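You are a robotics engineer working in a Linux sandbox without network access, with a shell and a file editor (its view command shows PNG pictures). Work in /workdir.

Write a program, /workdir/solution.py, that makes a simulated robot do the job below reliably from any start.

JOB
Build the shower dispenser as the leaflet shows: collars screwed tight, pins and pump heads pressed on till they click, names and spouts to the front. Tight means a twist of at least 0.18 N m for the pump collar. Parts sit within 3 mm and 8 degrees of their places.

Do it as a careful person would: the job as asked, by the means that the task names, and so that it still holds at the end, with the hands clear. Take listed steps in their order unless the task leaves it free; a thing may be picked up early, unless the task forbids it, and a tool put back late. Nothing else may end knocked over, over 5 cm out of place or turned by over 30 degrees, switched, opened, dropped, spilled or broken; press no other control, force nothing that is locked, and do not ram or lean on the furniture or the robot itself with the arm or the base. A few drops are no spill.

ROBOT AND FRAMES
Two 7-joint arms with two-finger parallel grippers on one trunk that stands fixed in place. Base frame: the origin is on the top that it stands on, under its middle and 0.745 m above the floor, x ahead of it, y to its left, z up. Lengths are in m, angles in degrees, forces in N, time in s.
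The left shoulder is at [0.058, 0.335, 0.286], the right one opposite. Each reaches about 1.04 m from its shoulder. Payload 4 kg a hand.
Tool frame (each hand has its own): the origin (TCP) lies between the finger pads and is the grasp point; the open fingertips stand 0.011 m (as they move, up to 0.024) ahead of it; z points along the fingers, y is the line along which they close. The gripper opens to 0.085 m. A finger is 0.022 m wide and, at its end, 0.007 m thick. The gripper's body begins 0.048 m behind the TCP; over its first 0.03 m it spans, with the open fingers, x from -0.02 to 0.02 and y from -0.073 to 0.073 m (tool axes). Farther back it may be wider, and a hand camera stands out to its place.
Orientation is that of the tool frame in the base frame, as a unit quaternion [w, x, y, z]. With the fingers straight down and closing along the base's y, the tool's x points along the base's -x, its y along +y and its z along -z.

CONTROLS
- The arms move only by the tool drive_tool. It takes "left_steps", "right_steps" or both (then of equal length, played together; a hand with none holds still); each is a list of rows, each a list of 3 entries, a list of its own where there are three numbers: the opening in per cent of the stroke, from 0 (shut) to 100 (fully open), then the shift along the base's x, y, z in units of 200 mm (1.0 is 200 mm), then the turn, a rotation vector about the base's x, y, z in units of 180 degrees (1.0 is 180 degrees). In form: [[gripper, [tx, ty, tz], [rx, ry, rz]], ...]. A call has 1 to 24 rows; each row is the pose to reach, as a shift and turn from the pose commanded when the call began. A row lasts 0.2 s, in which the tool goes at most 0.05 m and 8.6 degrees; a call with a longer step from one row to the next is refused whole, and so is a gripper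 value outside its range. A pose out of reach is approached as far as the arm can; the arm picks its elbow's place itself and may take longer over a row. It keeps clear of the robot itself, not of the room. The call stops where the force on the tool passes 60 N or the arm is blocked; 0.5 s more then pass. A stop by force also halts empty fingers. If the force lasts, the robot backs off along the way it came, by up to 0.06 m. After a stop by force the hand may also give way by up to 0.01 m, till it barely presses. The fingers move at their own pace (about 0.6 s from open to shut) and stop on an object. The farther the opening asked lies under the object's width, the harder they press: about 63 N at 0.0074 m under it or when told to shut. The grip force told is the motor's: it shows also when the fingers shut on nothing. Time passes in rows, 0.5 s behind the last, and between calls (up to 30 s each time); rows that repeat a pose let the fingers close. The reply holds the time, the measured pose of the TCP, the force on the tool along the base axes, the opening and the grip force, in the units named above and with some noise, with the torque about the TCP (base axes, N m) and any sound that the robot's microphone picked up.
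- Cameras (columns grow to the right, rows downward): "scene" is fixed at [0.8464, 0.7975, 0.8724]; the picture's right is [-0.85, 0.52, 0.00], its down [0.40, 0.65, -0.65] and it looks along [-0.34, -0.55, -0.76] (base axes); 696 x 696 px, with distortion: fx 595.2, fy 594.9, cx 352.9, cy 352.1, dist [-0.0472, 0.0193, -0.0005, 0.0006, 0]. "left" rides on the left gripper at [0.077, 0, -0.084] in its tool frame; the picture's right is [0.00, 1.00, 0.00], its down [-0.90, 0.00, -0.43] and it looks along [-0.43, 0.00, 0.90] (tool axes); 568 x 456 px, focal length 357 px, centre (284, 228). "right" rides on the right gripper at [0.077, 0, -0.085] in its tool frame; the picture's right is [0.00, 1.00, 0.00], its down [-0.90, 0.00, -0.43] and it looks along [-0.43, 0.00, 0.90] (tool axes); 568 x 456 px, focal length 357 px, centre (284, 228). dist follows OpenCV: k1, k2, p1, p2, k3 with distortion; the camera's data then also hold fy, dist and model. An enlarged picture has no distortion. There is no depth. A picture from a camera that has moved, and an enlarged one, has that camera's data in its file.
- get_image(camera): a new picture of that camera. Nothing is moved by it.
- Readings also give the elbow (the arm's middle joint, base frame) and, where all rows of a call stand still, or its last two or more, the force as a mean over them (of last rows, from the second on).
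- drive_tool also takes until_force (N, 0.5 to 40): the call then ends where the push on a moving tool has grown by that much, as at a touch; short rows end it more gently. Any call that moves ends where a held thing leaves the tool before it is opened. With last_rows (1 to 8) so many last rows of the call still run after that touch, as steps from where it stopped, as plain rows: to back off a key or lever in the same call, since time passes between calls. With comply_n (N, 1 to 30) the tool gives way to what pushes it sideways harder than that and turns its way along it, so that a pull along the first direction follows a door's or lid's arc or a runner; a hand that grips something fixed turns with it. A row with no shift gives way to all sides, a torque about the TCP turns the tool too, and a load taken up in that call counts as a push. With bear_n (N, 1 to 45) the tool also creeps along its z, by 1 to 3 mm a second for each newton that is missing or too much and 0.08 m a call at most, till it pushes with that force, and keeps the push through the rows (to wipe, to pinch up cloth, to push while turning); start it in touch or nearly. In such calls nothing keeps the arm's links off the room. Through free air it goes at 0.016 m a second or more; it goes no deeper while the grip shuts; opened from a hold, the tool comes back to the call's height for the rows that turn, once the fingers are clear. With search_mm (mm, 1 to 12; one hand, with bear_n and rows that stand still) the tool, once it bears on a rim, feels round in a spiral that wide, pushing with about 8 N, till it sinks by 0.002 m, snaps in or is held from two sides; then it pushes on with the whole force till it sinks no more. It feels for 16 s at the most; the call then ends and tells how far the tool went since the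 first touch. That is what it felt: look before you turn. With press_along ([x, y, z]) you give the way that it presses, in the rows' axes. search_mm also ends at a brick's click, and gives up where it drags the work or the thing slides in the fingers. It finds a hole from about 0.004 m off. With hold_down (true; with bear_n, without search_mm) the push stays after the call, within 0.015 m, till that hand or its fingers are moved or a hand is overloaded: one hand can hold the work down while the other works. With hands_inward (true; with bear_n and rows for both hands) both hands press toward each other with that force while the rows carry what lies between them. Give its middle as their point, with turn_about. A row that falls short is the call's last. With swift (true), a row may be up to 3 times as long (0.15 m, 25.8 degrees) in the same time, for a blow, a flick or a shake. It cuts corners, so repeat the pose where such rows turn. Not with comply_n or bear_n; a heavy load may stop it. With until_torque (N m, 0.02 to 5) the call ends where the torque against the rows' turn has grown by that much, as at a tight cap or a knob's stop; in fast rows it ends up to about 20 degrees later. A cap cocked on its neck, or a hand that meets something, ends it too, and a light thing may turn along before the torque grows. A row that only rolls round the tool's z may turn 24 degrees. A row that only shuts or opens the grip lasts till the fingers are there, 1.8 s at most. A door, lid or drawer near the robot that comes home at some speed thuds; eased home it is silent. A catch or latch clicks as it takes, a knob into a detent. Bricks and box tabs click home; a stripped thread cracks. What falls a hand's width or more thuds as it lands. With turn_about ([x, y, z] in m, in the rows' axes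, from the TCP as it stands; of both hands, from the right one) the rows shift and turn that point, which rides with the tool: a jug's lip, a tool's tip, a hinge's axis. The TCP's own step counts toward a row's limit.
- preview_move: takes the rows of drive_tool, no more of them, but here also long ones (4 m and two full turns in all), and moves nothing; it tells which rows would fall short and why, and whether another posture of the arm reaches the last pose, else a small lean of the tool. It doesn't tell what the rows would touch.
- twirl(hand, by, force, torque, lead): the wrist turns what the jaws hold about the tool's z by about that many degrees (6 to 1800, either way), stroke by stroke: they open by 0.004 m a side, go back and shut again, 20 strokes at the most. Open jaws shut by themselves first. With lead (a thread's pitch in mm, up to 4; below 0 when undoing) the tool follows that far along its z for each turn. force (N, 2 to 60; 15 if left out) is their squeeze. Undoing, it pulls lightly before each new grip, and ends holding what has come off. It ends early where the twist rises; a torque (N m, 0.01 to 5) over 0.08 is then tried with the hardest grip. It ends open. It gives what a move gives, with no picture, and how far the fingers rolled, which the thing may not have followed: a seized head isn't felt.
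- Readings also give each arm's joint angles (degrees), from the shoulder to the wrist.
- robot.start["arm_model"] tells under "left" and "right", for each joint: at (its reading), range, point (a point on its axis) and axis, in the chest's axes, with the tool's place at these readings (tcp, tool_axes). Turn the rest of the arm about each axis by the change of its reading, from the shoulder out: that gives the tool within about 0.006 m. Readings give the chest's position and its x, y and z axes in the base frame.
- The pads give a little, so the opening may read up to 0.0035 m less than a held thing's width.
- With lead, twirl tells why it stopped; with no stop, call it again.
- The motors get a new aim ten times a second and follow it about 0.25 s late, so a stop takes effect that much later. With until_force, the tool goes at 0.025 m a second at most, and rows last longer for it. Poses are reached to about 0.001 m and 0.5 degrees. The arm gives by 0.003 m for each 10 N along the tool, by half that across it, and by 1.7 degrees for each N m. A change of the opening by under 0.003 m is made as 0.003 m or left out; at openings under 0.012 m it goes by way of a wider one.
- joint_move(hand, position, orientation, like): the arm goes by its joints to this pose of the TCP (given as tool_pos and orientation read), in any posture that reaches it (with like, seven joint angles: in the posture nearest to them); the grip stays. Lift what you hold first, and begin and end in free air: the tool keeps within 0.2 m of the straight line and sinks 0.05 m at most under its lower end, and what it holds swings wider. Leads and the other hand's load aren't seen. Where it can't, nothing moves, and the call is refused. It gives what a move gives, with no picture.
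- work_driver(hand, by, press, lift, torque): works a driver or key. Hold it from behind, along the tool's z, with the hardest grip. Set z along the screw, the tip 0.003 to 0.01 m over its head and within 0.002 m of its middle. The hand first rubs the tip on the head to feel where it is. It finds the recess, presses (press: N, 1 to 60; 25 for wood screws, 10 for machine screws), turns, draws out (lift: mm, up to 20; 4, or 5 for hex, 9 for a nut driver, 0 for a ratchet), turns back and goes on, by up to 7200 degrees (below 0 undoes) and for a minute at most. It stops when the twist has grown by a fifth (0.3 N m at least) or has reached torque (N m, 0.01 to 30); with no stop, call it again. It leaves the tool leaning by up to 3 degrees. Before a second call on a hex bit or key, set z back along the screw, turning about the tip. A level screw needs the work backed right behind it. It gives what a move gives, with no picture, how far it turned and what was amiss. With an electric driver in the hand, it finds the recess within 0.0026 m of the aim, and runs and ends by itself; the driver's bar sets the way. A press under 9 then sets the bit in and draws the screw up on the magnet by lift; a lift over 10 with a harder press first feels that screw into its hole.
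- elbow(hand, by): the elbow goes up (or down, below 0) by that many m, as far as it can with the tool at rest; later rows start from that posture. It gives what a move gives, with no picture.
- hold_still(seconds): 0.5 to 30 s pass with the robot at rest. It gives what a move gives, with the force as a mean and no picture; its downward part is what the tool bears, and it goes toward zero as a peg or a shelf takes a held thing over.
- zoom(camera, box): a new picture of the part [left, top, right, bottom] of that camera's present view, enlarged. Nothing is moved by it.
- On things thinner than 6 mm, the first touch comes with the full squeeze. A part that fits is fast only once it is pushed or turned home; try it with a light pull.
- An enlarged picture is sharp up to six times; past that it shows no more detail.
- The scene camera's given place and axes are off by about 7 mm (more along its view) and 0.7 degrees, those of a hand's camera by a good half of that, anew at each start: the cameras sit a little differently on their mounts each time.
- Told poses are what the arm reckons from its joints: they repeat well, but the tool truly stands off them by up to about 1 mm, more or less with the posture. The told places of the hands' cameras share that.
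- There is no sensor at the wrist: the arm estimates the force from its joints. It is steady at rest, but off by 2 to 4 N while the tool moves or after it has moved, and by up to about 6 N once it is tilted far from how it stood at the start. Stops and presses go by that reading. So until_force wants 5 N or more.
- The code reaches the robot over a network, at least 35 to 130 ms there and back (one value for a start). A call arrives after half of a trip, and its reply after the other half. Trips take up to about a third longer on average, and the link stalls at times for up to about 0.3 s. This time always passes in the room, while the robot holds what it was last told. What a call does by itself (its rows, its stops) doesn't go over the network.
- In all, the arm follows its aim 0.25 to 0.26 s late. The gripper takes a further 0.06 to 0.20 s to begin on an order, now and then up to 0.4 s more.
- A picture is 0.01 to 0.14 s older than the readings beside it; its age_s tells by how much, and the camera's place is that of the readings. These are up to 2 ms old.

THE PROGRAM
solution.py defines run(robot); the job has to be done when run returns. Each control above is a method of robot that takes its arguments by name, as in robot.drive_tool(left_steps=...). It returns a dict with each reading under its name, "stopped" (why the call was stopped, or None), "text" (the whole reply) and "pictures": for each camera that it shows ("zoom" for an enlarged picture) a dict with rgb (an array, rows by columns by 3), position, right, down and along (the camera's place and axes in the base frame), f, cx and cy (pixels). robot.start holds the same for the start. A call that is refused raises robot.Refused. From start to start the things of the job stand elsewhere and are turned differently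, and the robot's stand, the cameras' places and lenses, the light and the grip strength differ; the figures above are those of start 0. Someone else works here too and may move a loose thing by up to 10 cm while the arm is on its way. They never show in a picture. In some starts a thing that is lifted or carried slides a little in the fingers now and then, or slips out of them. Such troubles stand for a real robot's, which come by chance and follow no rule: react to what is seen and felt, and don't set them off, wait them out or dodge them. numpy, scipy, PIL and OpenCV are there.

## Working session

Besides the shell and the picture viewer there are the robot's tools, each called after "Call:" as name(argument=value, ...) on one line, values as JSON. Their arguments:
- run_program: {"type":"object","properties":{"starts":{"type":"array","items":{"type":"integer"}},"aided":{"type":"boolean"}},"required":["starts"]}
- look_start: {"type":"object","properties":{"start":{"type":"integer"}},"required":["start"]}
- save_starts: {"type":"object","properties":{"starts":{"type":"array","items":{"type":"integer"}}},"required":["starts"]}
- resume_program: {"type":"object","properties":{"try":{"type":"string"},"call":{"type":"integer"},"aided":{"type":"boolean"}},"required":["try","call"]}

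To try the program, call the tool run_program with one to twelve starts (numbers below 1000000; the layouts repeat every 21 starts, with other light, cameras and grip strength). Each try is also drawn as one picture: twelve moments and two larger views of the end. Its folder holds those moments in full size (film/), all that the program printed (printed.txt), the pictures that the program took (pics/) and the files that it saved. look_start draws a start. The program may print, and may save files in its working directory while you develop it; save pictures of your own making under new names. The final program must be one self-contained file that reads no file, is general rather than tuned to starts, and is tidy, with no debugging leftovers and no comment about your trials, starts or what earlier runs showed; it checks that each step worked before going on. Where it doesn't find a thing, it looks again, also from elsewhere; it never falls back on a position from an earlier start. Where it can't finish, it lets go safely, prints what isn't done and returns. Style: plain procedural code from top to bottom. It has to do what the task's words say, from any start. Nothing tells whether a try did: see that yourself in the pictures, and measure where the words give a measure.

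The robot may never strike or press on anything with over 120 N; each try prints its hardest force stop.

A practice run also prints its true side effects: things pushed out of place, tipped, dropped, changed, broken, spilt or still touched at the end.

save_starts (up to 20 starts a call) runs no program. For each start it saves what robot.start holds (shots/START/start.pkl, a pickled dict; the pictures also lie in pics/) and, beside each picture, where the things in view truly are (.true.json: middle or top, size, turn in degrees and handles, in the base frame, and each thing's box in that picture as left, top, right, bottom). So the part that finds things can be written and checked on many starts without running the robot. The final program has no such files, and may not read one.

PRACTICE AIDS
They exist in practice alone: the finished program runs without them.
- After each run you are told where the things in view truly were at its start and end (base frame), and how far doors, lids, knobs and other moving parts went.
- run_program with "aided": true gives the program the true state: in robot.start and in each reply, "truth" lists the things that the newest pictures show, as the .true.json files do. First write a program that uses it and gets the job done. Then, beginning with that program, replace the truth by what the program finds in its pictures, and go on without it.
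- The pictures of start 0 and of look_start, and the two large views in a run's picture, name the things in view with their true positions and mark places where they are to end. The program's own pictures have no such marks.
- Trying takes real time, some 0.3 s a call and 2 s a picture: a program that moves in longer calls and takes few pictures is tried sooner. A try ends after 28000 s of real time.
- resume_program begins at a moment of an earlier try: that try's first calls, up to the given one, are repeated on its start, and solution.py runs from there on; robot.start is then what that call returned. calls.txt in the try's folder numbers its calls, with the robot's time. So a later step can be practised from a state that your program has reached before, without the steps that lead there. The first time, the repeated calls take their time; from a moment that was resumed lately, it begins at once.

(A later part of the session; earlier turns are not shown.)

```bash
cd /workdir/dev; cat p5_move.py p6_look.py
```

```text
# ---------------------------------------------------------------- what stands where

FIXED = {}
PARTS = []
CLOUDS = {}
TABLE = [box(-1500, 1500, -1500, 1500, -100, 0)], np.eye(4)


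def standing(*skip):
    """Solids and poses of all that is known to stand on the table, but for the given parts and their holders."""
    rest_of_kit = [p for p in PARTS if not any(p is s for s in skip)]
    return (list(FIXED.values()) + [(p['body']['solids'], p['pose']) for p in rest_of_kit if p['pose'] is not None]
            + [p['holder'] for p in rest_of_kit if p['holder']])


def support(point):
    """The height of the mat or the table under a point."""
    if 'mat' in FIXED and depth_in(MAT['solids'][0], apply(inverse(FIXED['mat'][1]), point) * [1, 1, 0] - [0, 0, 1]) > 0:
        return MAT_TOP
    return 0.0


def arm_points(hand, q):
    """Points along the upper arm, the forearm and the wrist for rows of joint angles."""
    T, points, _ = forward(hand, q)
    knots = [points[:, 1], points[:, 3], points[:, 5], T[:, :3, 3] - 200 * T[:, :3, 2]]
    spans = (np.linspace(0.35, 1, 7), np.linspace(0.1, 1, 8), np.linspace(0.3, 1, 3))
    return np.concatenate([a + k * (b - a) for a, b, span in zip(knots, knots[1:], spans) for k in span])


def arm_solids(hand):
    links = [box(x - 45, x + 45, y - 45, y + 45, z - 45, z + 45) for x, y, z in arm_points(hand, joints(hand))]
    return [(links, np.eye(4)), (HAND + fingers(width(hand)), tool(hand))]


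def robot_feet():
    return [(TRUNK, np.eye(4))] + [([rod(48, 0, 330, *arm['shoulder'][:2])], np.eye(4)) for arm in ARMS.values()]


def surroundings(part=None):
    """All that a hand has to keep clear of while it holds or grips the part, but for the other arm."""
    return standing(part) + ([part['holder']] if part and part['holder'] else []) + [TABLE] + robot_feet()


def obstacles(hand, part=None):
    return surroundings(part) + arm_solids(HANDS[hand == 'left'])


def hand_cloud(opening):
    """Points on the gripper in the tool frame, each with the room that it needs."""
    key = round(opening * 2) / 2
    if key not in CLOUDS:
        solids = fingers(key)
        tips = [s for s in solids if s['hi'][2] > fingertip(key) - 10]
        groups = (skin(tips, 3.5), 0), (skin([s for s in solids if s['hi'][2] < fingertip(key) - 10], 8), 2), (skin(HAND, 12), 6)
        CLOUDS[key] = np.vstack([np.column_stack([points, np.full(len(points), need)]) for points, need in groups])
    return CLOUDS[key]


def clearance(cloud, world, enough=25.0):
    """The least room between points, each with its need, and the solids of the world; enough at the most."""
    least, low, high = enough, (cloud[:, :3] - cloud[:, 3:]).min(0), (cloud[:, :3] + cloud[:, 3:]).max(0)
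    for solids, T in world:
        hull = bounds(solids)
        reach = apply(T, corners(hull))
        if (reach.min(0) > high + least).any() or (reach.max(0) < low - least).any():
            continue
        near = cloud[cloud[:, 2] - cloud[:, 3] < reach[:, 2].max() + least]
        local = apply(inverse(T), near[:, :3])
        close = -depth_in(hull, local) - near[:, 3] < least
        if close.any():
            least = min(least, *((-depth_in(s, local[close]) - near[close, 3]).min() for s in solids if not s['cut']))
    return float(least)


def part_cloud(part, step=6):
    points = skin(part['body']['solids'], step)
    return np.column_stack([points, np.zeros(len(points))])


def placed(cloud, poses):
    return np.vstack([np.column_stack([apply(T, cloud[:, :3]), cloud[:, 3]]) for T in poses])


def arm_cloud(hand, q):
    points = arm_points(hand, q)
    return np.column_stack([points, np.full(len(points), 60)])


# ---------------------------------------------------------------- moving

def drive(hand, poses, **options):
    """Lead the tool through the poses, one a row. Gives why it was stopped, or None."""
    arm = ARMS[hand]
    for first in range(0, len(poses), 24):
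        aim, chunk = arm['aim'], poses[first:first + 24]
        rows = [[float(np.clip(arm['opening'] / STROKE * 100, 0, 100)), ((T[:3, 3] - aim[:3, 3]) / 200).tolist(),
                 (rotvec(T[:3, :3] @ aim[:3, :3].T) / np.pi).tolist()] for T in chunk]
        stopped = command('drive_tool', **{hand + '_steps': rows}, **options)['stopped']
        arm['aim'] = tool(hand) if stopped else chunk[-1]
        if stopped:
            return stopped
    return None


def glide(hand, T, pace=35.0, **options):
    """Go straight to T, by pace mm a row."""
    start = ARMS[hand]['aim']
    far, turned = gap(start, T)
    count = int(max(far / pace, turned / 7)) + 1
    return drive(hand, [between(start, T, (k + 1) / count) for k in range(count)], **options)


def set_opening(hand, opening):
    ARMS[hand]['opening'] = float(np.clip(opening, 0, STROKE))
    drive(hand, [ARMS[hand]['aim']])


def swing(hand, q, halvings=2):
    """Go by the joints to the posture q, in halves where the whole way is refused. Gives why it was stopped, or None."""
    T = forward(hand, q)[0][0]
    x, y, z, w = Rotation.from_matrix(T[:3, :3]).as_quat()
    try:
        stopped = command('joint_move', hand=hand, position=(T[:3, 3] / 1000).tolist(), orientation=[w, x, y, z], like=q.tolist())['stopped']
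    except STATE['robot'].Refused:
        if not halvings:
            return 'refused'
        return swing(hand, (q + joints(hand)) / 2, halvings - 1) or swing(hand, q, halvings - 1)
    ARMS[hand]['aim'] = tool(hand) if stopped else T
    return stopped


def lifted(hand, q, level):
    """The posture like q with the tool at the level, drawn in toward the shoulder as far as its reach asks."""
    arm, T = ARMS[hand], forward(hand, q)[0][0]
    if level < T[2, 3] + 1:
        return q
    goal = raised(T, level - T[2, 3])
    wrist = goal[:3, 3] - arm['lengths'][2] * goal[:3, 2] - arm['shoulder']
    spare = np.sqrt(max((arm['lengths'][:2].sum() - 10) ** 2 - wrist[2] ** 2, 0)) - np.linalg.norm(wrist[:2])
    goal[:2, 3] += min(spare, 0) * unit(wrist[:2])
    for share in (0.33, 0.67, 1):
        q = settle(hand, np.atleast_2d(q), between(T, goal, share), 2)[0]
    return q


def way_room(hand, a, b, cloud, world):
    """The least room on the way by the joints from posture a to posture b."""
    path = a + np.linspace(0, 1, int(np.abs(b - a).max() / 3) + 4)[:, None] * (b - a)
    if room(hand, path).min() < 1:
        return -100.0
    least = clearance(arm_cloud(hand, path), world)
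    return least if least < 0 else min(least, clearance(placed(cloud, forward(hand, path)[0]), world))


def travel(hand, T, part=None):
    """Bring the tool to T over all that is known, with the part that it holds. Tells whether it got there."""
    world, here, start = obstacles(hand, part), tool(hand), joints(hand)
    cloud = hand_cloud(width(hand))[::3]
    if part:
        cloud = np.vstack([cloud, placed(part_cloud(part, 8), [part['grip']])])
    far, turned = gap(here, T)
    if far < 90 and turned < 25:
        end = settle(hand, start[None], T)[0]
        if room(hand, end) > 8 and way_room(hand, start, end, cloud, world) > (2 if far < 25 else 6):
            return not glide(hand, T)
    options, costs = postures(hand, T)
    options = options[np.argsort(costs + np.abs(options - start).max(1) / 150)]
    options = [q for q in options[:12] if clearance(arm_cloud(hand, q), world) > 0][:4]
    best, route = 2.0, None
    for level, end in itertools.product((0, 110, 145) * bool(part) + (180, 220, 270, 330, 400, 480), options):
        a, b = lifted(hand, start, level), lifted(hand, end, level)
        least = way_room(hand, a, b, cloud, world)
        if least > best and min(way_room(hand, start, a, cloud, world), way_room(hand, b, end, cloud, world)) > -6:
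            best, route = least, (a, b)
            if least > 16:
                break
    if route is None:
        return False
    if route[0] is not start and glide(hand, forward(hand, route[0])[0][0]):
        return False
    if swing(hand, route[1]):
        return False
    return not (gap(ARMS[hand]['aim'], T)[0] > 0.5 and glide(hand, T))


def park(hand):
    """Take an arm up and aside, out of the other arm's way and of the scene camera's view."""
    shoulder = ARMS[hand]['shoulder']
    T = shift(shoulder[0], shoulder[1], 430) @ turn('z', 70 * np.sign(shoulder[1])) @ shift(340, 0, 0) @ turn('z', 180) @ DOWN
    return gap(tool(hand), T)[0] < 5 or travel(hand, T)
# ---------------------------------------------------------------- looking

LENSES = {}
SURE, LIKELY = 0.72, 0.55


def lens(name):
    """A camera's whole view as the camera stands now, without a new picture."""
    return dict(LENSES[name], told=tool(name) @ MOUNT) if name in HANDS else LENSES[name]


def snap(name, points=None):
    """A new picture without distortion: the part of the view round the points, or all of it."""
    if not STATE['steady']:
        command('hold_still', seconds=0.5)
    whole = lens(name)
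    size = np.array(whole['rgb'].shape[1::-1], float)
    middle, half = size / 2, size / 2
    if points is not None:
        pixels = np.clip(project(whole, points), 0, size)
        half = size / 2 * np.clip((np.ptp(pixels, axis=0) / size).max() + 0.04, 1 / 6, 1)
        middle = np.clip((pixels.min(0) + pixels.max(0)) / 2, half, size - half)
    window = np.r_[middle - half, middle + half].round().astype(int).tolist()
    view = as_view(command('zoom', camera=name, box=window)['pictures']['zoom'], name)
    if name in HANDS:
        view['tool'] = frame(tool(name)[:3, 3], view['told'][:3, :3] @ MOUNT[:3, :3].T)
        view.update(told=view['tool'] @ MOUNT, blockers=[(fingers(width(name)), view['tool'])])
    else:
        view['blockers'] = arm_solids('left') + arm_solids('right') + robot_feet()
    if 'mat' in FIXED:
        h, w = view['rgb'].shape[:2]
        pixels = lattice(range(6, w, 12), range(6, h, 12))
        ground = on_level(view, pixels, MAT_TOP + 1)
        bare = depth_in(MAT['solids'][0], apply(inverse(FIXED['mat'][1]), ground) - [0, 0, 3]) > 0
        view['mat'] = pixels[bare & ~covered(view, ground, standing())]
    return view


def around(body, T, margin=6):
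    """The corners of a box round a shape."""
    return apply(T, corners(body, margin))


def correct_eye(view, seen, true):
    """Set a camera's mount right by a thing that it saw at one pose and that truly has another."""
    EYES[view['name']] = inverse(view['told']) @ true @ inverse(seen) @ camera(view)


def calibrate(hand):
    """Find how a hand's camera sits, from where it sees the finger pads at three openings."""
    pairs = []
    for opening in (30, 58, STROKE):
        set_opening(hand, opening)
        shown = pads(width(hand))
        view = snap(hand, around(shown, tool(hand), 5))
        pairs.append((dict(view, blockers=[]), pads(width(hand))))
    T = view['tool']
    shifts = lattice(np.arange(-12, 13), np.arange(-12, 13), np.arange(-12, 13, 2)) @ camera(view)[:3, :3].T
    scores = sum(scan(shot, shown, T, shifts, 0.8) for shot, shown in pairs[1:])
    trials = [fit(pairs, shift(*shifts[k]) @ T, (8, 8, 8, 0.5, 0.5, 0.5), (1.5, 1.2, 1, 0.6, 0.4), prior=T) for k in np.argsort(-scores)[:8]]
    seen, share, _ = fit(pairs, max(trials, key=lambda t: t[1])[0], (8, 8, 8, 1, 1, 1), (1, 0.7, 0.5, 0.4, 0.3, 0.3, 0.3), prior=T)
    correct_eye(view, seen, T)
    return share > 0.55


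def viewpoints(hand, point, distance, leans=(20, 0, 35)):
    """Tool poses from which the hand's camera looks at a point, the easiest to reach first."""
    world, found = obstacles(hand), []
    for lean, yaw in itertools.product(leans, range(0, 360, 30)):
        T = shift(*point) @ turn('z', yaw) @ DOWN @ turn('y', lean) @ inverse(MOUNT @ shift(0, 0, distance))
        q, cost = postures(hand, T)
        if len(q) and clearance(np.vstack([placed(hand_cloud(STROKE)[::3], [T]), arm_cloud(hand, q[0])]), world) > 15:
            if not covered(dict(name=hand, told=T @ MOUNT, blockers=[]), np.array([point]) + [0, 0, 30], [FIXED['leaflet']])[0]:
                found.append((cost[0] + np.abs(q[0] - joints(hand)).max() / 100 + leans.index(lean) * 0.7, T))
    return [T for _, T in sorted(found, key=lambda f: f[0])]


def look_from(point, distance, skip=0, leans=(20, 0, 35)):
    """Bring a hand's camera over a point, passing over the easiest views if told to. Gives the hand, or None."""
    for hand in sorted(HANDS, key=lambda h: abs(np.linalg.norm(ARMS[h]['shoulder'][:2] - point[:2]) - 450) - 150 * (h == STATE['busy'])):
        poses = viewpoints(hand, point, distance, leans)
        for T in (poses[skip:] + poses[:skip])[:3]:
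            if use(hand) and travel(hand, T):
                return hand
    return None


def use(hand):
    """Make a hand the working one, and park the other."""
    STATE['busy'] = hand
    return park(HANDS[hand == 'left'])


def levelled(T):
    return shift(T[0, 3], T[1, 3], MAT_TOP) @ turn('z', heading(T[:, 0]))


def set_base(T):
    WORK[:] = T
    FIXED['base'] = BASE['solids'] + STOPS, T


WORK = np.eye(4)


def find_workplace():
    """Find the mat, the dispenser's base and the leaflet, and set the scene camera right by the base."""
    view = snap('scene')
    score, mat = search(view, MAT, 'mat', shift(0, 0, MAT_TOP), range(0, 180, 3), np.array([400.0, 0]), 550)
    if score < 0.5:
        return False
    mat = fit([(view, MAT)], mat, (30, 30, 0, 0, 0, 5), (15, 10, 6, 4, 3))[0]
    near = snap('scene', around(MAT, mat, 0) * [0.6, 0.6, 1] + apply(mat, MAT['core']) * [0.4, 0.4, 0])
    tries = []
    for way in (mat, mat @ shift(*MAT['core']) @ turn('z', 180) @ shift(*-MAT['core'])):
        T = search(near, BASE, 'paper', shift(0, 0, MAT_TOP), heading(way[:, 0]) + np.arange(-12, 13, 4), apply(way, BASE['core']), 60)[1]
        if T is not None:
            T = fit([(near, BASE)], T, (9, 9, 0, 0, 0, 3), (4, 3, 2, 2, 1.5, 1))[0]
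            tries.append((agreement(near, BASE, 'paper', T)[0], way, T))
    score, mat, seen = max(tries, key=lambda t: t[0], default=(0, None, None))
    if score < LIKELY:
        return False
    close = snap('scene', around(BASE, seen))
    seen = fit([(close, BASE)], align(close, BASE, seen, 1.2, (-1, 0, 1)), (9, 9, 20, 1, 1, 2), (2, 2, 1.5, 1.2, 1, 0.7, 0.5, 0.5))[0]
    set_base(seen)
    FIXED['mat'] = MAT['solids'], mat
    if not find_leaflet(view):
        return False
    for attempt in range(3):
        hand = look_from(apply(WORK, BASE['core']), 300, 3 * attempt)
        if hand:
            above = snap(hand, around(BASE, WORK, 25))
            T = search(above, BASE, 'paper', shift(0, 0, MAT_TOP), heading(WORK[:, 0]) + np.arange(-4, 5, 2), apply(WORK, BASE['core']), 45)[1]
            if T is not None:
                T = align(above, BASE, align(above, BASE, T, 2, (-2, -1, 0, 1, 2)), 0.8, (-0.5, 0, 0.5))
                T = fit([(above, BASE)], T, (9, 9, 2, 0.1, 0.1, 3), (2, 1.5, 1.2, 1, 0.7, 0.5, 0.4))[0]
                if agreement(above, BASE, 'paper', T)[0] > LIKELY:
                    break
    else:
        return False
    set_base(levelled(T))
    correct_eye(close, seen, WORK)
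    mat = shift(*(WORK @ inverse(seen) @ mat)[:2, 3], MAT_TOP) @ turn('z', heading(WORK[:, 0]))
    FIXED['mat'] = MAT['solids'], fit([(view, MAT)], mat, (20, 20, 0, 0, 0, 3), (12, 8, 5, 3, 2))[0]
    return find_leaflet(view)


def find_leaflet(view):
    FIXED.pop('leaflet', None)
    score, T = search(view, LEAFLET, 'paper', LEANING, heading(WORK[:, 0]) + np.arange(-24, 25, 2), apply(WORK, [-200, 0, 0]), 140)
    if score < 0.5:
        return False
    FIXED['leaflet'] = [box(-14, 3, -214, 214, -5, 302)], fit([(view, LEAFLET)], T, (20, 20, 0, 0, 0, 5), (10, 7, 5, 4, 3))[0]
    return True


def headings(part, way, step=7.5):
    """The turns about the vertical under which a part that lies in this way looks different."""
    if abs(way['pose'][2, 2]) < 0.99:
        return np.arange(0, 360, step)
    return np.arange(0, 360 / part['turns'], step) if part['turns'] else [0]


def refine(view, part, way, T, others):
    """Fit a part that lies in the given way to a view, from near its pose. Gives how well it agrees, and the pose."""
    body = way['body']
    size = np.linalg.norm(body['hi'] - body['lo'])
    yaws = np.arange(-4, 5) * np.clip(200 / size, 1, 2) if len(headings(part, way)) > 1 else (0,)
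    T = align(view, body, T, max(size / 220, 0.5), yaws, others)
    lean = 4 if part['turns'] == 0 and abs(T[2, 2]) < 0.9 else 0.2
    T = fit([(view, body)], T, (5, 5, 0.4, lean, lean, 8), (1.6, 1.2, 0.9, 0.6, 0.4), others)[0]
    score, shown = agreement(view, body, part['colour'], T, others)
    return score * ramp(shown, 0.2, 0.75), T


def recognise(part, view, spot, radius):
    """How a part lies that a view shows within radius of a spot: how well it agrees, the way of lying, and the pose."""
    others, best, pixel = standing(part), (0.0, None, None), project(view, spot)
    cloud, step = part_cloud(part), 2.5 if part['turns'] == 2 else 7.5
    for way, level in itertools.product(part['rests'], (MAT_TOP, 0.0)):
        pose = raised(way['pose'], level)
        centre = on_level(view, pixel, apply(pose, part['core'])[2])
        if level in [support(centre + d) for d in radius * lattice(SIDES, SIDES, [0])]:
            score, T = search(view, way['body'], part['colour'], pose, headings(part, way, step), centre, radius, others, 120)
            if score > 0.35:
                score, T = refine(view, part, way, T, others)
                score -= 0.04 * (way is not part['rests'][0]) + 0.2 * (level > support(apply(T, part['core'])))
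                if score > best[0] and clearance(placed(cloud, [T]), others) > -4:
                    best = score, way, T
    return best


def read_label(part, view, T):
    """Of the four poses in which a name plate fills the same room as at T, the one that has its label where the view shows it."""
    eye, options = camera(view)[:3, 3], []
    before = WORK if part['pose'] is None else part['pose']
    for flip in (np.eye(4), turn('z', 180), turn('x', 180), turn('y', 180)):
        U = T @ shift(0, 0, 15) @ flip @ shift(0, 0, -15)
        facing = unit(apply(inverse(U), eye) - [0, 0, 15])[0]
        points = lattice([2.9 * np.sign(facing)], range(-15, 16, 2), LABEL_ROWS + [30 - z for z in LABEL_ROWS])
        pixels = project(view, apply(U, points))
        shown = in_picture(view, pixels) & ~covered(view, apply(U, points), standing(part) + [part['holder']] * bool(part['holder']))
        wrong = np.abs(1 - sample(likeness(view, part['colour']), pixels) - (facing > 0) * (points[:, 2] > 15))
        options.append((ramp(abs(facing), 0.15, 0.35) * np.mean(wrong * shown) + gap(U, before)[1] / 2000, U))
    return min(options, key=lambda option: option[0])[1]


def put_down(part, way, T, view=None):
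    """Note that a part lies at T."""
    if way and way['holder']:
        part['holder'] = way['holder'], T
    part.update(pose=read_label(part, view, T) if view and part['kind'] == 'plate' else T, rest=way)


def seek(part, view, spots):
    """Search a view for a part round the spots, and make sure of it in an enlarged picture."""
    others, best, tried = standing(part), (LIKELY, None), []
    size = np.linalg.norm(part['body']['hi'] - part['body']['lo'])
    spots = spots[in_picture(view, project(view, spots), -view['f'] * 80 / camera(view)[2, 3])]
    for way in part['rests']:
        hits = [search(view, way['body'], part['colour'], raised(way['pose'], support(c)), headings(part, way), c, TILE / 2, others) for c in spots]
        for score, T in sorted(hits, key=lambda h: -h[0])[:5]:
            if score < 0.42:
                break
            core = apply(T, part['core'])
            if all(np.linalg.norm(core - c) > 0.2 * size for c in tried) and refine(view, part, way, T, others)[0] > 0.4:
                tried.append(core)
                close = snap(view['name'], around(way['body'], T, 20))
                best = max(best, recognise(part, close, core, min(0.4 * size, 30)) + (close,), key=lambda b: b[0])
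                if best[0] > SURE:
                    break
        if best[0] > SURE:
            break
    if best[1] is not None:
        put_down(part, *best[1:])
    return best[1] is not None


TILE = 110.0


def tiles():
    """Spots that cover the mat, and spots that cover the table round it."""
    spots = WORK[:3, 3] + TILE * lattice(range(-7, 8), range(-7, 8), [0])
    outside = -depth_in(MAT['solids'][0], apply(inverse(FIXED['mat'][1]), spots))
    return spots[outside < 70], spots[(outside >= 70) & (outside < 290)]


def survey(parts):
    """Look for the parts with the scene camera, the big ones first."""
    if park('left') and park('right'):
        view = snap('scene', apply(WORK, lattice((-250, 220), (-560, 420), [0])))
        for spots in tiles():
            for part in sorted(parts, key=lambda p: -np.prod(p['body']['hi'] - p['body']['lo']) * (1 + 9 * (p['kind'] == 'bottle'))):
                if part['pose'] is None:
                    seek(part, view, spots)
```

```bash
cd /workdir/dev; cat p7_plan.py p8_work.py
```

```text
# ---------------------------------------------------------------- planning

HOVER = 70.0
LET_GO = 4.5
PAD_SPOTS = ((0, 99, 0), (0, 2.5, 1.5), (7, 4, 1.2), (-7, 4, 1.2), (9.5, 1.3, 3), (-9.5, 1.3, 3))
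GRASPS = {}
PLANNED = {}


def grasps(part):
    """All the ways to hold a part: the tool's poses and the fingertips' corners in the part's frame, the widths and the costs."""
    if part['kind'] not in GRASPS:
        rows = []
        for (point, yaw, across, depth), flip, tilt, (aside, deepest, extra) in itertools.product(part['grips'], (0, 180), range(-180, 180, 15), PAD_SPOTS):
            G = shift(*point) @ turn('z', yaw + flip) @ DOWN @ turn('y', tilt) @ shift(aside, 0, min(depth, deepest) - fingertip(across))
            tips = apply(G, lattice((-11, 11), (-across / 2, across / 2), [fingertip(across)]))
            rows.append((G, tips, across, extra + np.linalg.norm(point - part['core']) / 25 + across / 30))
        GRASPS[part['kind']] = [np.array(column) for column in zip(*rows)]
    return GRASPS[part['kind']]


def once(function, T, *arguments):
    """Work a thing out for a tool pose only once while a plan is made."""
    key = (function, (T[:3].round(2) + 0.0).tobytes()) + tuple(a for a in arguments if isinstance(a, (str, float)))
    if key not in PLANNED:
        PLANNED[key] = function(T, *arguments)
    return PLANNED[key]


def hand_room(T, across, opening, world):
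    """The least room for a hand that comes to T along its fingers and closes there from opening to across."""
    there = np.vstack([hand_cloud(opening), hand_cloud(across + 2)[::2]])
    least = clearance(placed(there, [T]), world, 5.0)
    if least < 0:
        return least
    return min(least, clearance(placed(hand_cloud(opening)[::2], [T @ shift(0, 0, -back) for back in (12, 35, HOVER)]), world, 5.0))


def way_in(T, across, world):
    """How wide to open for a grasp, and what the lack of room costs; None where there is no room."""
    options = []
    for spare in (16, 10, 6):
        least = hand_room(T, across, across + spare, world)
        if least > 0.35:
            options.append((1.5 / (0.5 + least) + 8 / spare, across + spare))
        if least > 0.9 or least < -6:
            break
    return min(options, default=None)


def release_height(T, across, drop, world):
    """How far over the pose T the hand has room to let go; None where that is more than drop."""
    height = 0.0
    while height <= drop:
        least = hand_room(raised(T, height), across, across + LET_GO, world)
        if least > 0.45:
            return height
        height += max(0.8 - least, 0.7)
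    return None


def arm_cost(T, hand, world):
    """What the easiest posture costs in which the arm reaches T and keeps clear."""
    other = [([rod(55, 0, 720, *ARMS[HANDS[hand == 'left']]['shoulder'][:2])], np.eye(4))]
    for q, cost in itertools.islice(zip(*postures(hand, T)), 8):
        if clearance(arm_cloud(hand, q), world + other, 1.0) > 0:
            return cost + 0.3 * np.abs(q - joints(hand)).max() / 90
    return np.inf


def lift_height(part):
    """How far a part has to rise to be out of its holder, or out of the dispenser."""
    if part['rest'] is None:
        return part['entry'] + 15
    return 15 + max([s['hi'][2] - part['body']['lo'][2] for s in part['rest']['holder']] + [10])


def goals_at(part, T, way=None):
    """The poses that leave a part the same as at T; way is how it lies there, None in its place."""
    limits = dict(entry=10, drop=2.0, lean=77) if way else {key: part[key] for key in ('entry', 'drop', 'lean')}
    return [dict(limits, pose=T @ turn('z', yaw), way=way) for yaw in np.arange(0, 360, 360 / (part['turns'] or 12))]


def landing(part, hand, G, across, goal, world):
    """What it costs to put a part that is held by G at a goal, and how high over it to let go."""
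    T = goal['pose'] @ G
    height = once(release_height, T, float(across), float(goal['drop']), world)
    if height is None:
        return np.inf, None
    return height / 8 + max(once(arm_cost, raised(T, up), hand, world) for up in (0, goal['entry'] + 35)), height


def best_leg(part, T, lift, goals, world, bound=np.inf):
    """The cheapest way, under the bound, to take a part that lies at T to one of the goals; None if there is none."""
    G, tips, across, price = grasps(part)
    upward = T[2, :3] @ G[:, :3, :3]
    usable = np.flatnonzero((upward[:, 2] < -0.22) & (np.abs(upward[:, 1]) < 0.6)
                            & (apply(T, tips)[..., 2].min(1) > support(apply(T, part['core'])) + 0.3))
    ends = np.array([goal['pose'][2, :3] for goal in goals]) @ G[usable, :3, :3]
    leans = [np.degrees(np.arccos(np.clip(-z, -1, 1))) for z in (upward[usable, 2:], ends[..., 2])]
    plain = price[usable, None] + sum(lean / 20 + (lean / 45) ** 2 for lean in leans)
    plain[(leans[1] > goals[0]['lean']) | (np.abs(ends[..., 1]) > 0.15)] = np.inf
    best, with_part = None, world + [(part['body']['solids'], T)]
    for row, column in zip(*np.unravel_index(np.argsort(plain, axis=None), plain.shape)):
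        i, goal = usable[row], goals[column]
        if plain[row, column] + 0.8 >= bound:
            break
        hold = T @ G[i]
        opening = once(way_in, hold, float(across[i]), with_part)
        for hand in HANDS * (opening is not None):
            cost = plain[row, column] + opening[0] + (hand != STATE['busy']) + 6 * ((hand, i) in part['failed'])
            if cost < bound:
                cost += max(once(arm_cost, pose, hand, world) for pose in (hold, hold @ shift(0, 0, -HOVER), raised(hold, lift)))
            if cost < bound:
                more, height = landing(part, hand, G[i], across[i], goal, world)
                if cost + more < bound:
                    bound = cost + more
                    best = dict(cost=bound, hand=hand, index=i, G=G[i], across=across[i], opening=opening[1], goal=goal, height=height)
    return best


def free_spots(world, count=2):
    """Places on the mat that have the most room round them."""
    spots = apply(FIXED['mat'][1], lattice(range(-20, 170, 25), range(-330, 331, 30), [0]))
    things = [thing for thing in world if thing is not FIXED['mat'] and thing is not TABLE]
    worth = np.array([clearance(np.column_stack([p + [[0, 0, 5], [0, 0, 40]], [0, 0]]), things, 95.0) for p in spots])
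    worth -= 0.04 * np.linalg.norm(spots - WORK[:3, 3], axis=1)
    chosen = []
    for _ in range(count):
        chosen.append(spots[worth.argmax()])
        worth[np.linalg.norm(spots - chosen[-1], axis=1) < 130] = -1e3
    return chosen


def stopovers(part, world):
    """Poses on the mat in which a part could be put down on its way, each with its way of lying."""
    cloud, things = part_cloud(part), [thing for thing in world if thing is not FIXED['mat'] and thing is not TABLE]
    for spot, way in itertools.product(free_spots(world), part['rests']):
        if not way['holder'] and not way.get('rare'):
            core = apply(way['pose'], part['core'])
            for yaw in headings(part, way)[::4]:
                T = shift(*spot) @ turn('z', yaw + heading(WORK[:, 0])) @ shift(-core[0], -core[1], 0) @ way['pose']
                points = placed(cloud, [T])
                if clearance(points, things) > 6 and all(support(p) for p in points[::40, :3]):
                    yield T, way


def plan(part):
    """The next leg of a part's way: straight to its place, or else to a stopover from which it can go on."""
    PLANNED.clear()
    world, home, lift = surroundings(part), goals_at(part, WORK @ part['place']), lift_height(part)
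    best = best_leg(part, part['pose'], lift, home, world)
    bound = best['cost'] - 8 if best else np.inf
    for T, way in stopovers(part, world) if bound > 8 else ():
        first = best_leg(part, part['pose'], lift, goals_at(part, T, way), world, bound - 3)
        if first:
            second = best_leg(part, T, 25, home, world, bound - first['cost'])
            cost = first['cost'] + (second['cost'] if second else 40 + angle(T[:3, 2], [0, 0, 1]) / 3)
            if cost < bound:
                best, bound = first, cost
    return best
# ---------------------------------------------------------------- picking up

def inspect(part, hand):
    """Look at a part from where the hand stands and note how it lies. Tells whether it is where it was thought to be."""
    before = part['pose']
    view = snap(hand, around(part['body'], before, 22))
    way = part['rest']
    score, T = refine(view, part, way, before, standing(part)) if way else (0, None)
    if score < 0.88:
        score, way, T = max((score, way, T), recognise(part, view, apply(before, part['core']), 12), key=lambda found: found[0])
    if score < SURE or part['rest'] is None:
        free = fit([(view, part['body'])], before, (3, 3, 3, 5, 5, 5), others=standing(part))[0]
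        agrees = agreement(view, part['body'], part['colour'], free, standing(part))[0]
        if agrees > score + 0.1 * (part['rest'] is not None):
            score, way, T = agrees, None, free
    if score > LIKELY:
        put_down(part, way, T, view)
        return True
    part['pose'] = None
    seek(part, snap(hand), before[:3, 3] + TILE * lattice((-1, 0, 1), (-1, 0, 1), [0]))
    return False


def find(part):
    """Look for a part that is not where it was: with the scene camera, then from above."""
    survey([part])
    for skip, y in itertools.product((0, 4), (0, -250, 250, -480, 480)):
        if part['pose'] is None:
            hand = look_from(apply(WORK, [50, y, 0]), 380, skip)
            if hand:
                view = snap(hand)
                any(seek(part, view, spots) for spots in tiles())
    return part['pose'] is not None


def open_to(hand, opening):
    if abs(opening - ARMS[hand]['opening']) > 2:
        set_opening(hand, opening)


def back_off(hand):
    """Draw the hand back along its fingers."""
    T = ARMS[hand]['aim']
    return glide(hand, T @ shift(0, 0, -20), 10) or glide(hand, T @ shift(0, 0, -HOVER))


def come_over(part):
    """Plan a part's next leg, and bring the hand over the part till a close look bears the plan out. Gives the leg, or None."""
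    seen = False
    for _ in range(6):
        leg = plan(part) if part['pose'] is not None or find(part) else None
        if leg is None:
            return None
        hand, hover = leg['hand'], part['pose'] @ leg['G'] @ shift(0, 0, -HOVER)
        far, turned = gap(tool(hand), hover)
        if seen and far < 15 and turned < 12:
            return leg
        open_to(hand, leg['opening'])
        arrived = use(hand) and travel(hand, hover)
        if not arrived:
            part['failed'].add((hand, leg['index']))
        seen = arrived and inspect(part, hand)
    return None


def holding(part, leg):
    return max(leg['across'] - part['squeeze'], 0) + 1 < width(leg['hand']) < leg['across'] + 3.5


def take(part, leg):
    """Grip a part and lift it. Tells whether the hand got hold of it."""
    hand, hold = leg['hand'], part['pose'] @ leg['G']
    open_to(hand, leg['opening'])
    glide(hand, hold @ shift(0, 0, -30), 20, until_force=10) or glide(hand, hold, 4.5, until_force=7)
    missed = apply(inverse(hold), tool(hand)[:3, 3])
    if missed[2] > -1.5:
        set_opening(hand, leg['across'] - part['squeeze'])
        if holding(part, leg):
            leg['origin'] = goals_at(part, part['pose'], part['rest'] or part['rests'][0])
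            T, lift = ARMS[hand]['aim'], lift_height(part)
            part.update(grip=shift(-missed[0], 0, -missed[2]) @ inverse(leg['G']), pose=None)
            glide(hand, raised(T, 12), 6) or glide(hand, raised(T, lift), 25)
            return True
        set_opening(hand, leg['opening'])
    part['failed'].add((hand, leg['index']))
    back_off(hand)
    return False


# ---------------------------------------------------------------- putting down

def held(part, view):
    return view['tool'] @ part['grip']


def look_in_hand(part, view):
    """See how a part sits in the fingers. Tells whether it is there."""
    body, axes, expected = part['body'], view['tool'], held(part, view)
    T = fit([(view, body)], expected, (1.5, 0.3, 0.5, 0.7, 1.5, 1), (1.5, 1.2, 0.8, 0.5, 0.3, 0.3), axes=axes)[0]
    score = agreement(view, body, part['colour'], T)[0]
    if score < SURE or gap(T, expected)[0] > 1.5:
        shifts = lattice(range(-8, 9), [0], range(-10, 15)) @ axes[:3, :3].T
        pivot = axes @ shift(0, 0, 14)
        turned = [pivot @ turn('y', tilt) @ inverse(pivot) @ expected for tilt in range(-30, 31, 3)]
        scores = np.array([scan(view, body, U, shifts, 0.8) for U in turned]) - 0.004 * np.linalg.norm(shifts, axis=1)
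        for row in np.argsort(-scores.max(1))[:4]:
            U = shift(*shifts[scores[row].argmax()]) @ turned[row]
            U = fit([(view, body)], U, (3, 0.3, 3, 0.7, 4, 1), (1.5, 1.2, 0.8, 0.5, 0.3, 0.3), axes=axes)[0]
            agrees = agreement(view, body, part['colour'], U)[0] - 0.03
            if agrees > score:
                score, T = agrees, U
    if score > 0.4:
        part['grip'] = inverse(axes) @ T
    return score > 0.4


def sight_base(views, in_hand=()):
    """Note the pose of the dispenser, with all that sits in it, as a hand's camera sees it from where it stands."""
    others = [thing for thing in standing() if thing is not FIXED['base']] + list(in_hand)
    level, shifts = levelled(WORK), 0.5 * lattice(range(-7, 8), range(-7, 8), [0])
    scores = np.mean([scan(view, BASE, level, shifts, 0.5, others) for view in views], 0) - 0.01 * np.linalg.norm(shifts, axis=1)
    T = fit([(view, BASE) for view in views], shift(*shifts[scores.argmax()]) @ level, (3, 3, 1.5, 0.15, 0.15, 1), (1.2, 1, 0.8, 0.6, 0.5, 0.4), others)[0]
    for part in PARTS:
        if part['pose'] is not None and part['rest'] is None:
            part['pose'] = T @ inverse(WORK) @ part['pose']
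    set_base(T)


def sight_place(part, hand):
    """Look at a held part and at its place. Gives how the place is shifted by the part under it, or None if the held part is not seen."""
    below, mouth = part['onto'], raised(WORK @ part['place'], min(part['entry'], 30))
    wide = snap(hand, around(BASE, WORK))
    close = snap(hand, np.vstack([around(part['body'], tool(hand) @ part['grip']), around(part['body'], mouth)]))
    if not look_in_hand(part, close):
        return None
    in_hand = [(part['body']['solids'], held(part, close))]
    sight_base([wide, close], in_hand)
    if not below:
        return np.eye(4)
    others, top = standing(below) + in_hand, [0, 0, below['body']['hi'][2]]
    T = align(close, below['body'], below['pose'], 0.3, others=others)
    below['pose'] = fit([(close, below['body'])], T, (2, 2, 0.1, 0.2, 0.2, 0.5), (1, 0.7, 0.5, 0.4, 0.3), others)[0]
    return shift(*(apply(below['pose'], top) - apply(WORK @ below['place'], top))[:2], 0)


def choose_goal(part, leg, keep=True):
    """Keep a leg's goal if the part can go there as it now sits in the fingers, or else choose a stopover. Tells whether there is one."""
    PLANNED.clear()
    world, G = surroundings(part), inverse(part['grip'])
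    stops = (goal for T, way in stopovers(part, world) for goal in goals_at(part, T, way))
    for goals in ([leg['goal']] * keep, stops, leg['origin']):
        options = [(*landing(part, leg['hand'], G, leg['across'], goal, world), goal) for goal in goals if (goal['pose'] @ G)[2, 2] < -0.22]
        cost, height, goal = min(options, key=lambda o: o[0] + angle((o[2]['pose'] @ G)[:3, 2], [0, 0, -1]) / 20, default=(np.inf, 0, None))
        if cost < np.inf:
            leg.update(goal=goal, height=height)
            return True
    return False


def feel_round(hand):
    """Feel round for the way in, from where a held part bears on a rim."""
    drive(hand, [ARMS[hand]['aim']] * 2, bear_n=10, search_mm=3, press_along=[0, 0, -1])
    ARMS[hand]['aim'] = tool(hand)


def push_home(hand, most):
    """Push straight down from a touch, harder and harder up to most newtons. Tells whether a click was heard."""
    start, clicks = tool(hand), STATE['clicks']
    for _ in range(16):
        lacking = most - STATE['reply'][hand + '_ft_force'][2]
        if lacking < 0 or STATE['clicks'] > clicks or tool(hand)[2, 3] < start[2, 3] - 18:
            break
        drift = (tool(hand) - start)[:2, 3]
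        if glide(hand, shift(*-0.6 * drift, -np.clip(0.3 * lacking, 1.5, 4)) @ ARMS[hand]['aim']):
            break
    glide(hand, frame(np.r_[start[:2, 3], tool(hand)[2, 3]], start[:3, :3]))
    return STATE['clicks'] > clicks


def lower(part, leg, T, attempt):
    """Lower a held part till the tool is at T or the part stops. Tells whether it may be let go there."""
    hand, goal = leg['hand'], leg['goal']
    if glide(hand, raised(T, goal['entry'] + 6), 5, until_force=7) and tool(hand)[2, 3] > T[2, 3] + goal['entry'] + 8:
        return False
    glide(hand, raised(T, leg['height']), 4, until_force=7)
    if not goal['way'] and holding(part, leg):
        if tool(hand)[2, 3] - T[2, 3] > goal['drop'] + 1 + 5 * part['clicks'] * (not attempt):
            feel_round(hand)
        if part['clicks'] and tool(hand)[2, 3] - T[2, 3] < part['entry'] - 4 * (part['kind'] == 'pin') + 1:
            part['fast'] = push_home(hand, 50 if T[2, 2] < -0.95 else 14)
    short = tool(hand)[2, 3] - T[2, 3]
    log('short', short)
    if short < leg['height'] - 1 and not part['clicks']:
        glide(hand, raised(ARMS[hand]['aim'], leg['height'] - short))
    return part['fast'] or holding(part, leg) and short < goal['drop'] + 1


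def put(part, leg):
    """Carry a held part to its leg's goal, or else to a stopover, and let it go there. Tells whether that was done."""
    hand, tries = leg['hand'], 0
    for _ in range(10):
        goal = leg['goal']
        arrived = holding(part, leg) and travel(hand, raised(goal['pose'] @ inverse(part['grip']), goal['entry'] + 30), part)
        if not holding(part, leg):
            return False
        if arrived and not goal['way']:
            error = sight_place(part, hand)
        else:
            error = np.eye(4) if look_in_hand(part, snap(hand, around(part['body'], tool(hand) @ part['grip'], 15))) else None
        if not choose_goal(part, leg, tries < 4 or bool(goal['way'])):
            return False
        if arrived and error is not None and leg['goal'] is goal:
            T = error @ goal['pose'] @ inverse(part['grip'])
            if lower(part, leg, T, tries):
                set_opening(hand, leg['across'] + LET_GO)
                back_off(hand)
                part['grip'] = None
                put_down(part, goal['way'], error @ goal['pose'])
                return True
            glide(hand, raised(T, goal['entry'] + 30), 15)
        tries += 1
    return False


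# ---------------------------------------------------------------- checking and fastening

def measure(part, hand):
    """Look at a part that was put into the dispenser and note its pose. Tells whether it was seen there."""
    wide, close = snap(hand, around(BASE, WORK)), snap(hand, around(part['body'], part['pose'], 15))
    sight_base([wide, close])
    others, body = standing(part), part['body']
    shifts = lattice(np.arange(-2, 2.1, 0.5), np.arange(-2, 2.1, 0.5), np.arange(-2 - offset(part)[2], min(part['entry'], 30) + 3 - offset(part)[2]))
    scores = scan(close, body, part['pose'], shifts, 0.5, others) - 0.01 * np.linalg.norm(shifts[:, :2], axis=1) - 0.002 * np.abs(shifts[:, 2])
    T = fit([(close, body)], shift(*shifts[scores.argmax()]) @ part['pose'], (1, 1, 2, 2, 2, 4), (1.5, 1.2, 1, 0.7, 0.5, 0.4, 0.3), others)[0]
    score = agreement(close, body, part['colour'] if part['colour'] != 'black' else 'paper', T, others)[0]
    log('measured', _s(T), score)
    if score > LIKELY:
        part['pose'] = T
    return score > LIKELY


def offset(part):
    """How far a part is off its place, in the work frame."""
    return apply(inverse(WORK) @ part['pose'], part['core']) - apply(part['place'], part['core'])


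def askew(part):
    """By how many degrees a part is turned or tilted from its place."""
    T = inverse(WORK) @ part['pose']
    turned = abs(wrap(heading(T[:, 0]) * part['turns'])) / max(part['turns'], 1)
    return max(turned, angle(T[:3, 2], [0, 0, 1]))


def come_upright(part, tips, opening):
    """Bring a hand with its fingers straight down over a part in the dispenser, and look at the part.

    Gives the hand and the pose that has the fingertips on the part's axis at the height tips over the mat, or None.
    """
    world, options = surroundings(part), []
    for hand, yaw in itertools.product(HANDS, range(0, 360, 30)):
        T = WORK @ shift(*part['place'][:2, 3], tips + fingertip(opening)) @ turn('z', yaw) @ DOWN
        if hand_room(T, opening - 2, opening, world) > 0.5:
            cost = max(arm_cost(raised(T, up), hand, world) for up in (0, HOVER))
            options.append((cost + (hand != STATE['busy']) + gap(tool(hand), T)[1] / 200, hand, T))
    for cost, hand, T in sorted(options, key=lambda option: option[0])[:3]:
        open_to(hand, opening)
        if cost < np.inf and use(hand) and travel(hand, raised(T, HOVER)) and measure(part, hand):
            top = apply(part['pose'], [0, 0, part['body']['hi'][2]])
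            return hand, frame(np.r_[top[:2], WORK[2, 3] + tips + fingertip(opening)], T[:3, :3])
    return None


def press(part):
    """Press a pin or a head home with the shut fingertips."""
    stance = come_upright(part, part['place'][2, 3] + part['body']['hi'][2], 0)
    if stance:
        hand, T = stance
        glide(hand, raised(T, offset(part)[2] + 8), 15)
        glide(hand, raised(T, -3), 4, until_force=7)
        part['fast'] = push_home(hand, 52) or tool(hand)[2, 3] < T[2, 3] + 1.5
        back_off(hand)


TWIST = 0.3
PITCH = 3.0


def tighten(part):
    """Screw a collar down till the twist has risen to TWIST; the fingertips keep above the pins' heads."""
    stance = come_upright(part, 108.5, 42)
    if stance:
        hand, T = stance
        high = offset(part)[2]
        for _ in range(6):
            glide(hand, raised(T, np.clip(high - 1, 0, 6)), 8, until_force=10)
            stopped = command('twirl', hand=hand, by=360, force=20, torque=TWIST, lead=PITCH)['stopped']
            ARMS[hand].update(aim=tool(hand), opening=width(hand))
            high -= PITCH
            if stopped:
                part['fast'] = 'torque asked' in stopped
                break
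        back_off(hand)
```

```bash
cd /workdir/dev; cat p9_run.py x0.py build.py mkres.py
```

```text
# ---------------------------------------------------------------- the job

def seated(part):
    """Whether a part sits in its place, or as far in as it goes before it is pressed or screwed home."""
    aside, high = np.linalg.norm(offset(part)[:2]), offset(part)[2]
    return aside < 2.7 and askew(part) < 6 and high < 2.7 + (part['rests_at'] + 6) * bool(part['rests_at']) * (not part['fast'])


def bring(part):
    """Take a part one leg of its way. Gives the hand if that has put it into the dispenser."""
    leg = come_over(part)
    if leg is None or not take(part, leg):
        return None
    if not put(part, leg):
        if holding(part, leg):
            raise RuntimeError('the hand cannot put the %s down' % part['name'])
        part['grip'] = None
        return None
    return None if leg['goal']['way'] else leg['hand']


def fit_part(part):
    """Bring a part to its place, fasten it and check it. Tells whether it is done."""
    for _ in range(10):
        hand = bring(part)
        if not hand:
            continue
        seen = measure(part, hand)
        for _ in range(3):
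            if seen and seated(part) and part['rests_at'] and not part['fast']:
                (press if part['clicks'] else tighten)(part)
                seen = measure(part, STATE['busy'])
        if seen and seated(part) and (part['fast'] or not part['rests_at']):
            return True
        if part['fast']:
            return False
    return False


def get_ready(robot):
    """Raise the arms, set the cameras right and find the dispenser and the parts. Tells whether that worked."""
    STATE.update(robot=robot, reply=robot.start, steady=False, busy='left', clicks=0)
    read_arms(robot.start)
    LENSES.update({name: as_view(picture, name) for name, picture in robot.start['pictures'].items()})
    PARTS[:] = kit()
    for hand in HANDS:
        glide(hand, raised(tool(hand), 430 - tool(hand)[2, 3]))
    for hand in HANDS:
        park(hand)
        calibrate(hand)
    if not find_workplace():
        return False
    survey(PARTS)
    tubes = [dict(new_part('empty tube', 'tube', 'wood'), done=True) for part in PARTS if part['kind'] == 'pin' and not part['holder']]
    PARTS.extend(tubes)
    survey(tubes)
    return True


def run(robot):
    try:
        if get_ready(robot):
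            for part in PARTS:
                part['done'] = part['done'] or fit_part(part)
                if not part['done']:
                    break
    except (robot.Refused, RuntimeError) as trouble:
        print('Stopped:', trouble)
    for hand in HANDS:
        park(hand)
    missing = [part['name'] for part in PARTS if not part['done']]
    print('Not done: ' + ', '.join(missing) if missing else 'The dispenser is built.')
import pickle as _pk,time as _tm,sys as _sys,traceback as _tb
import warnings;warnings.filterwarnings('ignore')
np.set_printoptions(precision=2,suppress=True,linewidth=170)
_LOG=open('log.txt','w');_TXT=open('texts.txt','w');_N=dict(calls=0,pic=0,depth=0)
def six(T): return np.r_[T[:3,3],Rotation.from_matrix(T[:3,:3]).as_euler('xyz',degrees=True)]
def log(*a): print('%4d %6.1f'%(_N['calls'],STATE['reply']['time_s']),' '*_N['depth'],*a,file=_LOG,flush=True)
def _s(v):
    if isinstance(v,dict) and set(v)=={'pose','holder','body'}: return 'way%d'%[i for k in KINDS.values() for i,w in enumerate(k['rests']) if w is v][0]
    if isinstance(v,dict) and 'index' in v: return 'leg'
    if isinstance(v,dict): return v.get('name') or ('{'+','.join('%s:%s'%(k,_s(x)) for k,x in v.items() if k not in('body','holder','solids'))+'}' if 'P' not in v else 'body')
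    if isinstance(v,np.ndarray) and v.shape==(4,4): return 'W'+str(six(inverse(WORK)@v).round(1))
    if isinstance(v,np.ndarray) and v.size>12: return 'arr%s'%(v.shape,)
    if isinstance(v,list) and len(v)>5: return 'list'
    if isinstance(v,(tuple,list)): return '('+','.join(_s(x) for x in v[:6])+')'
    if isinstance(v,float): return '%.2f'%v
    return str(v)
def _trace(name):
    f=globals()[name]
    def g(*a,**k):
        t=_tm.process_time();_N['depth']+=1
        try: r=f(*a,**k)
        finally: _N['depth']-=1
        log(name,' '.join(_s(x) for x in a),'->',_s(r),'cpu%.1f'%(_tm.process_time()-t));return r
    globals()[name]=g
_command=command
def command(name,**k):
    _N['calls']+=1
    try: r=_command(name,**k)
    except STATE['robot'].Refused as e: log('REFUSED',name,e);raise
    extra={a:b for a,b in r.items() if not a.startswith(('left_','right_','chest')) and a not in('text','pictures','time_s','truth') and b}
    h=STATE['busy']
    if name not in('zoom',): print(_N['calls'],name,{a:b for a,b in k.items() if 'steps' not in a},r['text'],file=_TXT,flush=True)
    extra={a:(b[:110] if isinstance(b,str) else b) for a,b in extra.items() if 'joints allow' not in a}
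    if extra and name!='zoom': log('##',name,extra,r[h+'_ft_force'],r[h+'_gripper_width'],r[h+'_gripper_force'])
    if r.get('truth'): _N['truth']=r['truth']
    return r
_snap=snap
def snap(*a):
    v=_snap(*a);_N['pic']+=1;v['id']=_N['pic']
    _pk.dump(dict(view={k:x for k,x in v.items() if k not in('soft','rgb','like')},jpg=cv2.imencode('.jpg',v['rgb'],[1,96,cv2.IMWRITE_JPEG_SAMPLING_FACTOR,cv2.IMWRITE_JPEG_SAMPLING_FACTOR_444])[1],call=_N['calls'],truth=_N.get('truth'),state=_state(),reply={k:x for k,x in STATE['reply'].items() if k!='pictures'}),open('v%03d.pkl'%v['id'],'wb'))
    log('snap',v['name'],'#%d'%v['id'],'f%.0f'%v['f']);return v
def _state():
    return dict(EYES=dict(EYES),FIXED=dict(FIXED),WORK=WORK.copy(),ARMS={h:dict(a) for h,a in ARMS.items()},busy=STATE['busy'],LENSES={n:dict(l,rgb=l['rgb'].shape,soft=None) for n,l in LENSES.items()},parts=[dict({k:x for k,x in p.items() if k not in KINDS[p['kind']] and k not in('rest','onto')},rest=None if p['rest'] is None else [i for i,w in enumerate(p['rests']) if w is p['rest']]) for p in PARTS])
def _parts():
    for p in PARTS: log(p['name'],_s(p['pose']),[i for i,w in enumerate(p['rests']) if w is p['rest']],p['done'])

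def restore(robot,blob):
    import base64,zlib
    s=_pk.loads(zlib.decompress(base64.b64decode(blob)))
    EYES.update(s['EYES']);FIXED.update(s['FIXED']);WORK[:]=s['WORK'];set_base(WORK.copy());ARMS.update(s['ARMS']);STATE.update(robot=robot,reply=robot.start,busy=s['busy'],steady=False,clicks=0)
    LENSES.update({n:dict(l,rgb=np.zeros(l['rgb'],'u1')) for n,l in s['LENSES'].items()});_N['calls']=s['call']
    PARTS[:]=kit();PARTS.extend(new_part('tube','tube','wood') for _ in s['parts'][len(PARTS):])
    for p,q in zip(PARTS,s['parts']): p.update({k:x for k,x in q.items() if k!='place'},rest=None if not q['rest'] else p['rests'][q['rest'][0]])
def P(name): return [p for p in PARTS if p['name'].startswith(name)][0]
def feel(h,tag=''):
    r=STATE['reply'];log('feel',tag,six(inverse(WORK)@tool(h))[:3],'aim',six(inverse(WORK)@ARMS[h]['aim'])[:3],r[h+'_ft_force'],r[h+'_moment'],r[h+'_gripper_width'],r[h+'_gripper_force'])
for _n in 'calibrate travel look_from find_workplace recognise seek survey inspect find take put look_in_hand choose_goal feel_round push_home press tighten come_upright get_ready'.split(): _trace(_n)
_plan=plan
def plan(p):
    t=_tm.process_time();l=_plan(p)
    log('plan',p['name'],l and (l['hand'],'%.1f'%l['cost'],l['opening'],_s(p['pose']@l['G']),_s(l['goal']['pose']@l['G']),'%.1f'%l['height'],bool(l['goal']['way'])),'cpu%.1f'%(_tm.process_time()-t));return l
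_sb=sight_base
def sight_base(*a):
    W=WORK.copy();_sb(*a);log('base',six(inverse(W)@WORK).round(1))
_fp=fit_part
def fit_part(p):
    if p is PARTS[0]: log(six(WORK),six(EYES['left']),six(EYES['right']));_parts()
    log('=====',p['name']);r=_fp(p);log('done' if r else 'FAILED',p['name'],_s(p['pose']));return r
_TR=dict(bottle='refill bottle',plate='name plate',pump='dosing pump',bar='locking bar',trough='drip trough',grid='drip grid',collar='pump collar',head='pump head')
_seen=set()
def _truth():
    for t in _N.get('truth') or []:
        c=np.array(t['centre'])*1000;mine=[p for p in PARTS if _TR.get(p['kind'])==t['name']]
        d=[np.linalg.norm(apply(p['pose'] if p['pose'] is not None else tool(STATE['busy'])@p['grip'],(p['body']['lo']+p['body']['hi'])/2)-c) for p in mine if p['pose'] is not None or p['grip'] is not None]
        key=(t['name'],tuple((c/8).round()))
        if min(d,default=99)>8 and key not in _seen and _N.get('ready'): _seen.add(key);log('TRUTH unknown',t['name'],apply(inverse(WORK),c).round(),t['yaw'],t['tilt'],'off %.0f'%min(d,default=99))
_snap2=snap
def snap(*a):
    v=_snap2(*a);_truth();return v
_gr=get_ready
def get_ready(r):
    x=_gr(r);_N['ready']=1;return x
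_run=run
def run(robot):
    try: _run(robot)
    except Exception: log(_tb.format_exc());raise
    finally: log('END cpu',_tm.process_time())
    snap('scene',around(BASE,WORK,30))
"""build.py [extra files]: parts p0..p9 plus the given files -> solution.py"""
import sys,glob
fs=sorted(glob.glob('/workdir/dev/p[0-9]*.py'))+sys.argv[1:]
open('/workdir/solution.py','w').write('\n\n\n'.join(open(f).read().strip('\n') for f in fs)+'\n')
"""mkres.py run view -> dev/xs.py with the state at the hold_still before that view; prints the call to resume at"""
exec(open('/workdir/dev/dv.py').read())
import base64,zlib,json
r,k=sys.argv[1],int(sys.argv[2]);D=pickle.load(open('%s/v%03d.pkl'%(rundir(r),k),'rb'));s=D['state']
if 'LENSES' not in s:
    s['LENSES']={}
    for n in('scene','left','right'):
        p=json.load(open('%s/pics/000_%s.json'%(rundir(r),n)));p['rgb']=np.array(Image.open('%s/pics/000_%s.png'%(rundir(r),n)))[...,:3]
        l=as_view(p,n);s['LENSES'][n]=dict(l,rgb=l['rgb'].shape,soft=None)
calls=[l.split() for l in open(rundir(r)+'/calls.txt')];calls={int(c[0]):c[3] for c in calls if c[0].isdigit()}
c=D['call']
while calls[c]=='zoom': c-=1
s['call']=c;print('resume at',r,c,calls[c])
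open('/workdir/dev/xs.py','w').write('BLOB=%r\n'%base64.b64encode(zlib.compress(pickle.dumps(s),9)).decode())
```

```bash
cd /workdir; python dev/build.py dev/x0.py; python -c "import ast;ast.parse(open('solution.py').read())"
```

```text
(no output)
```

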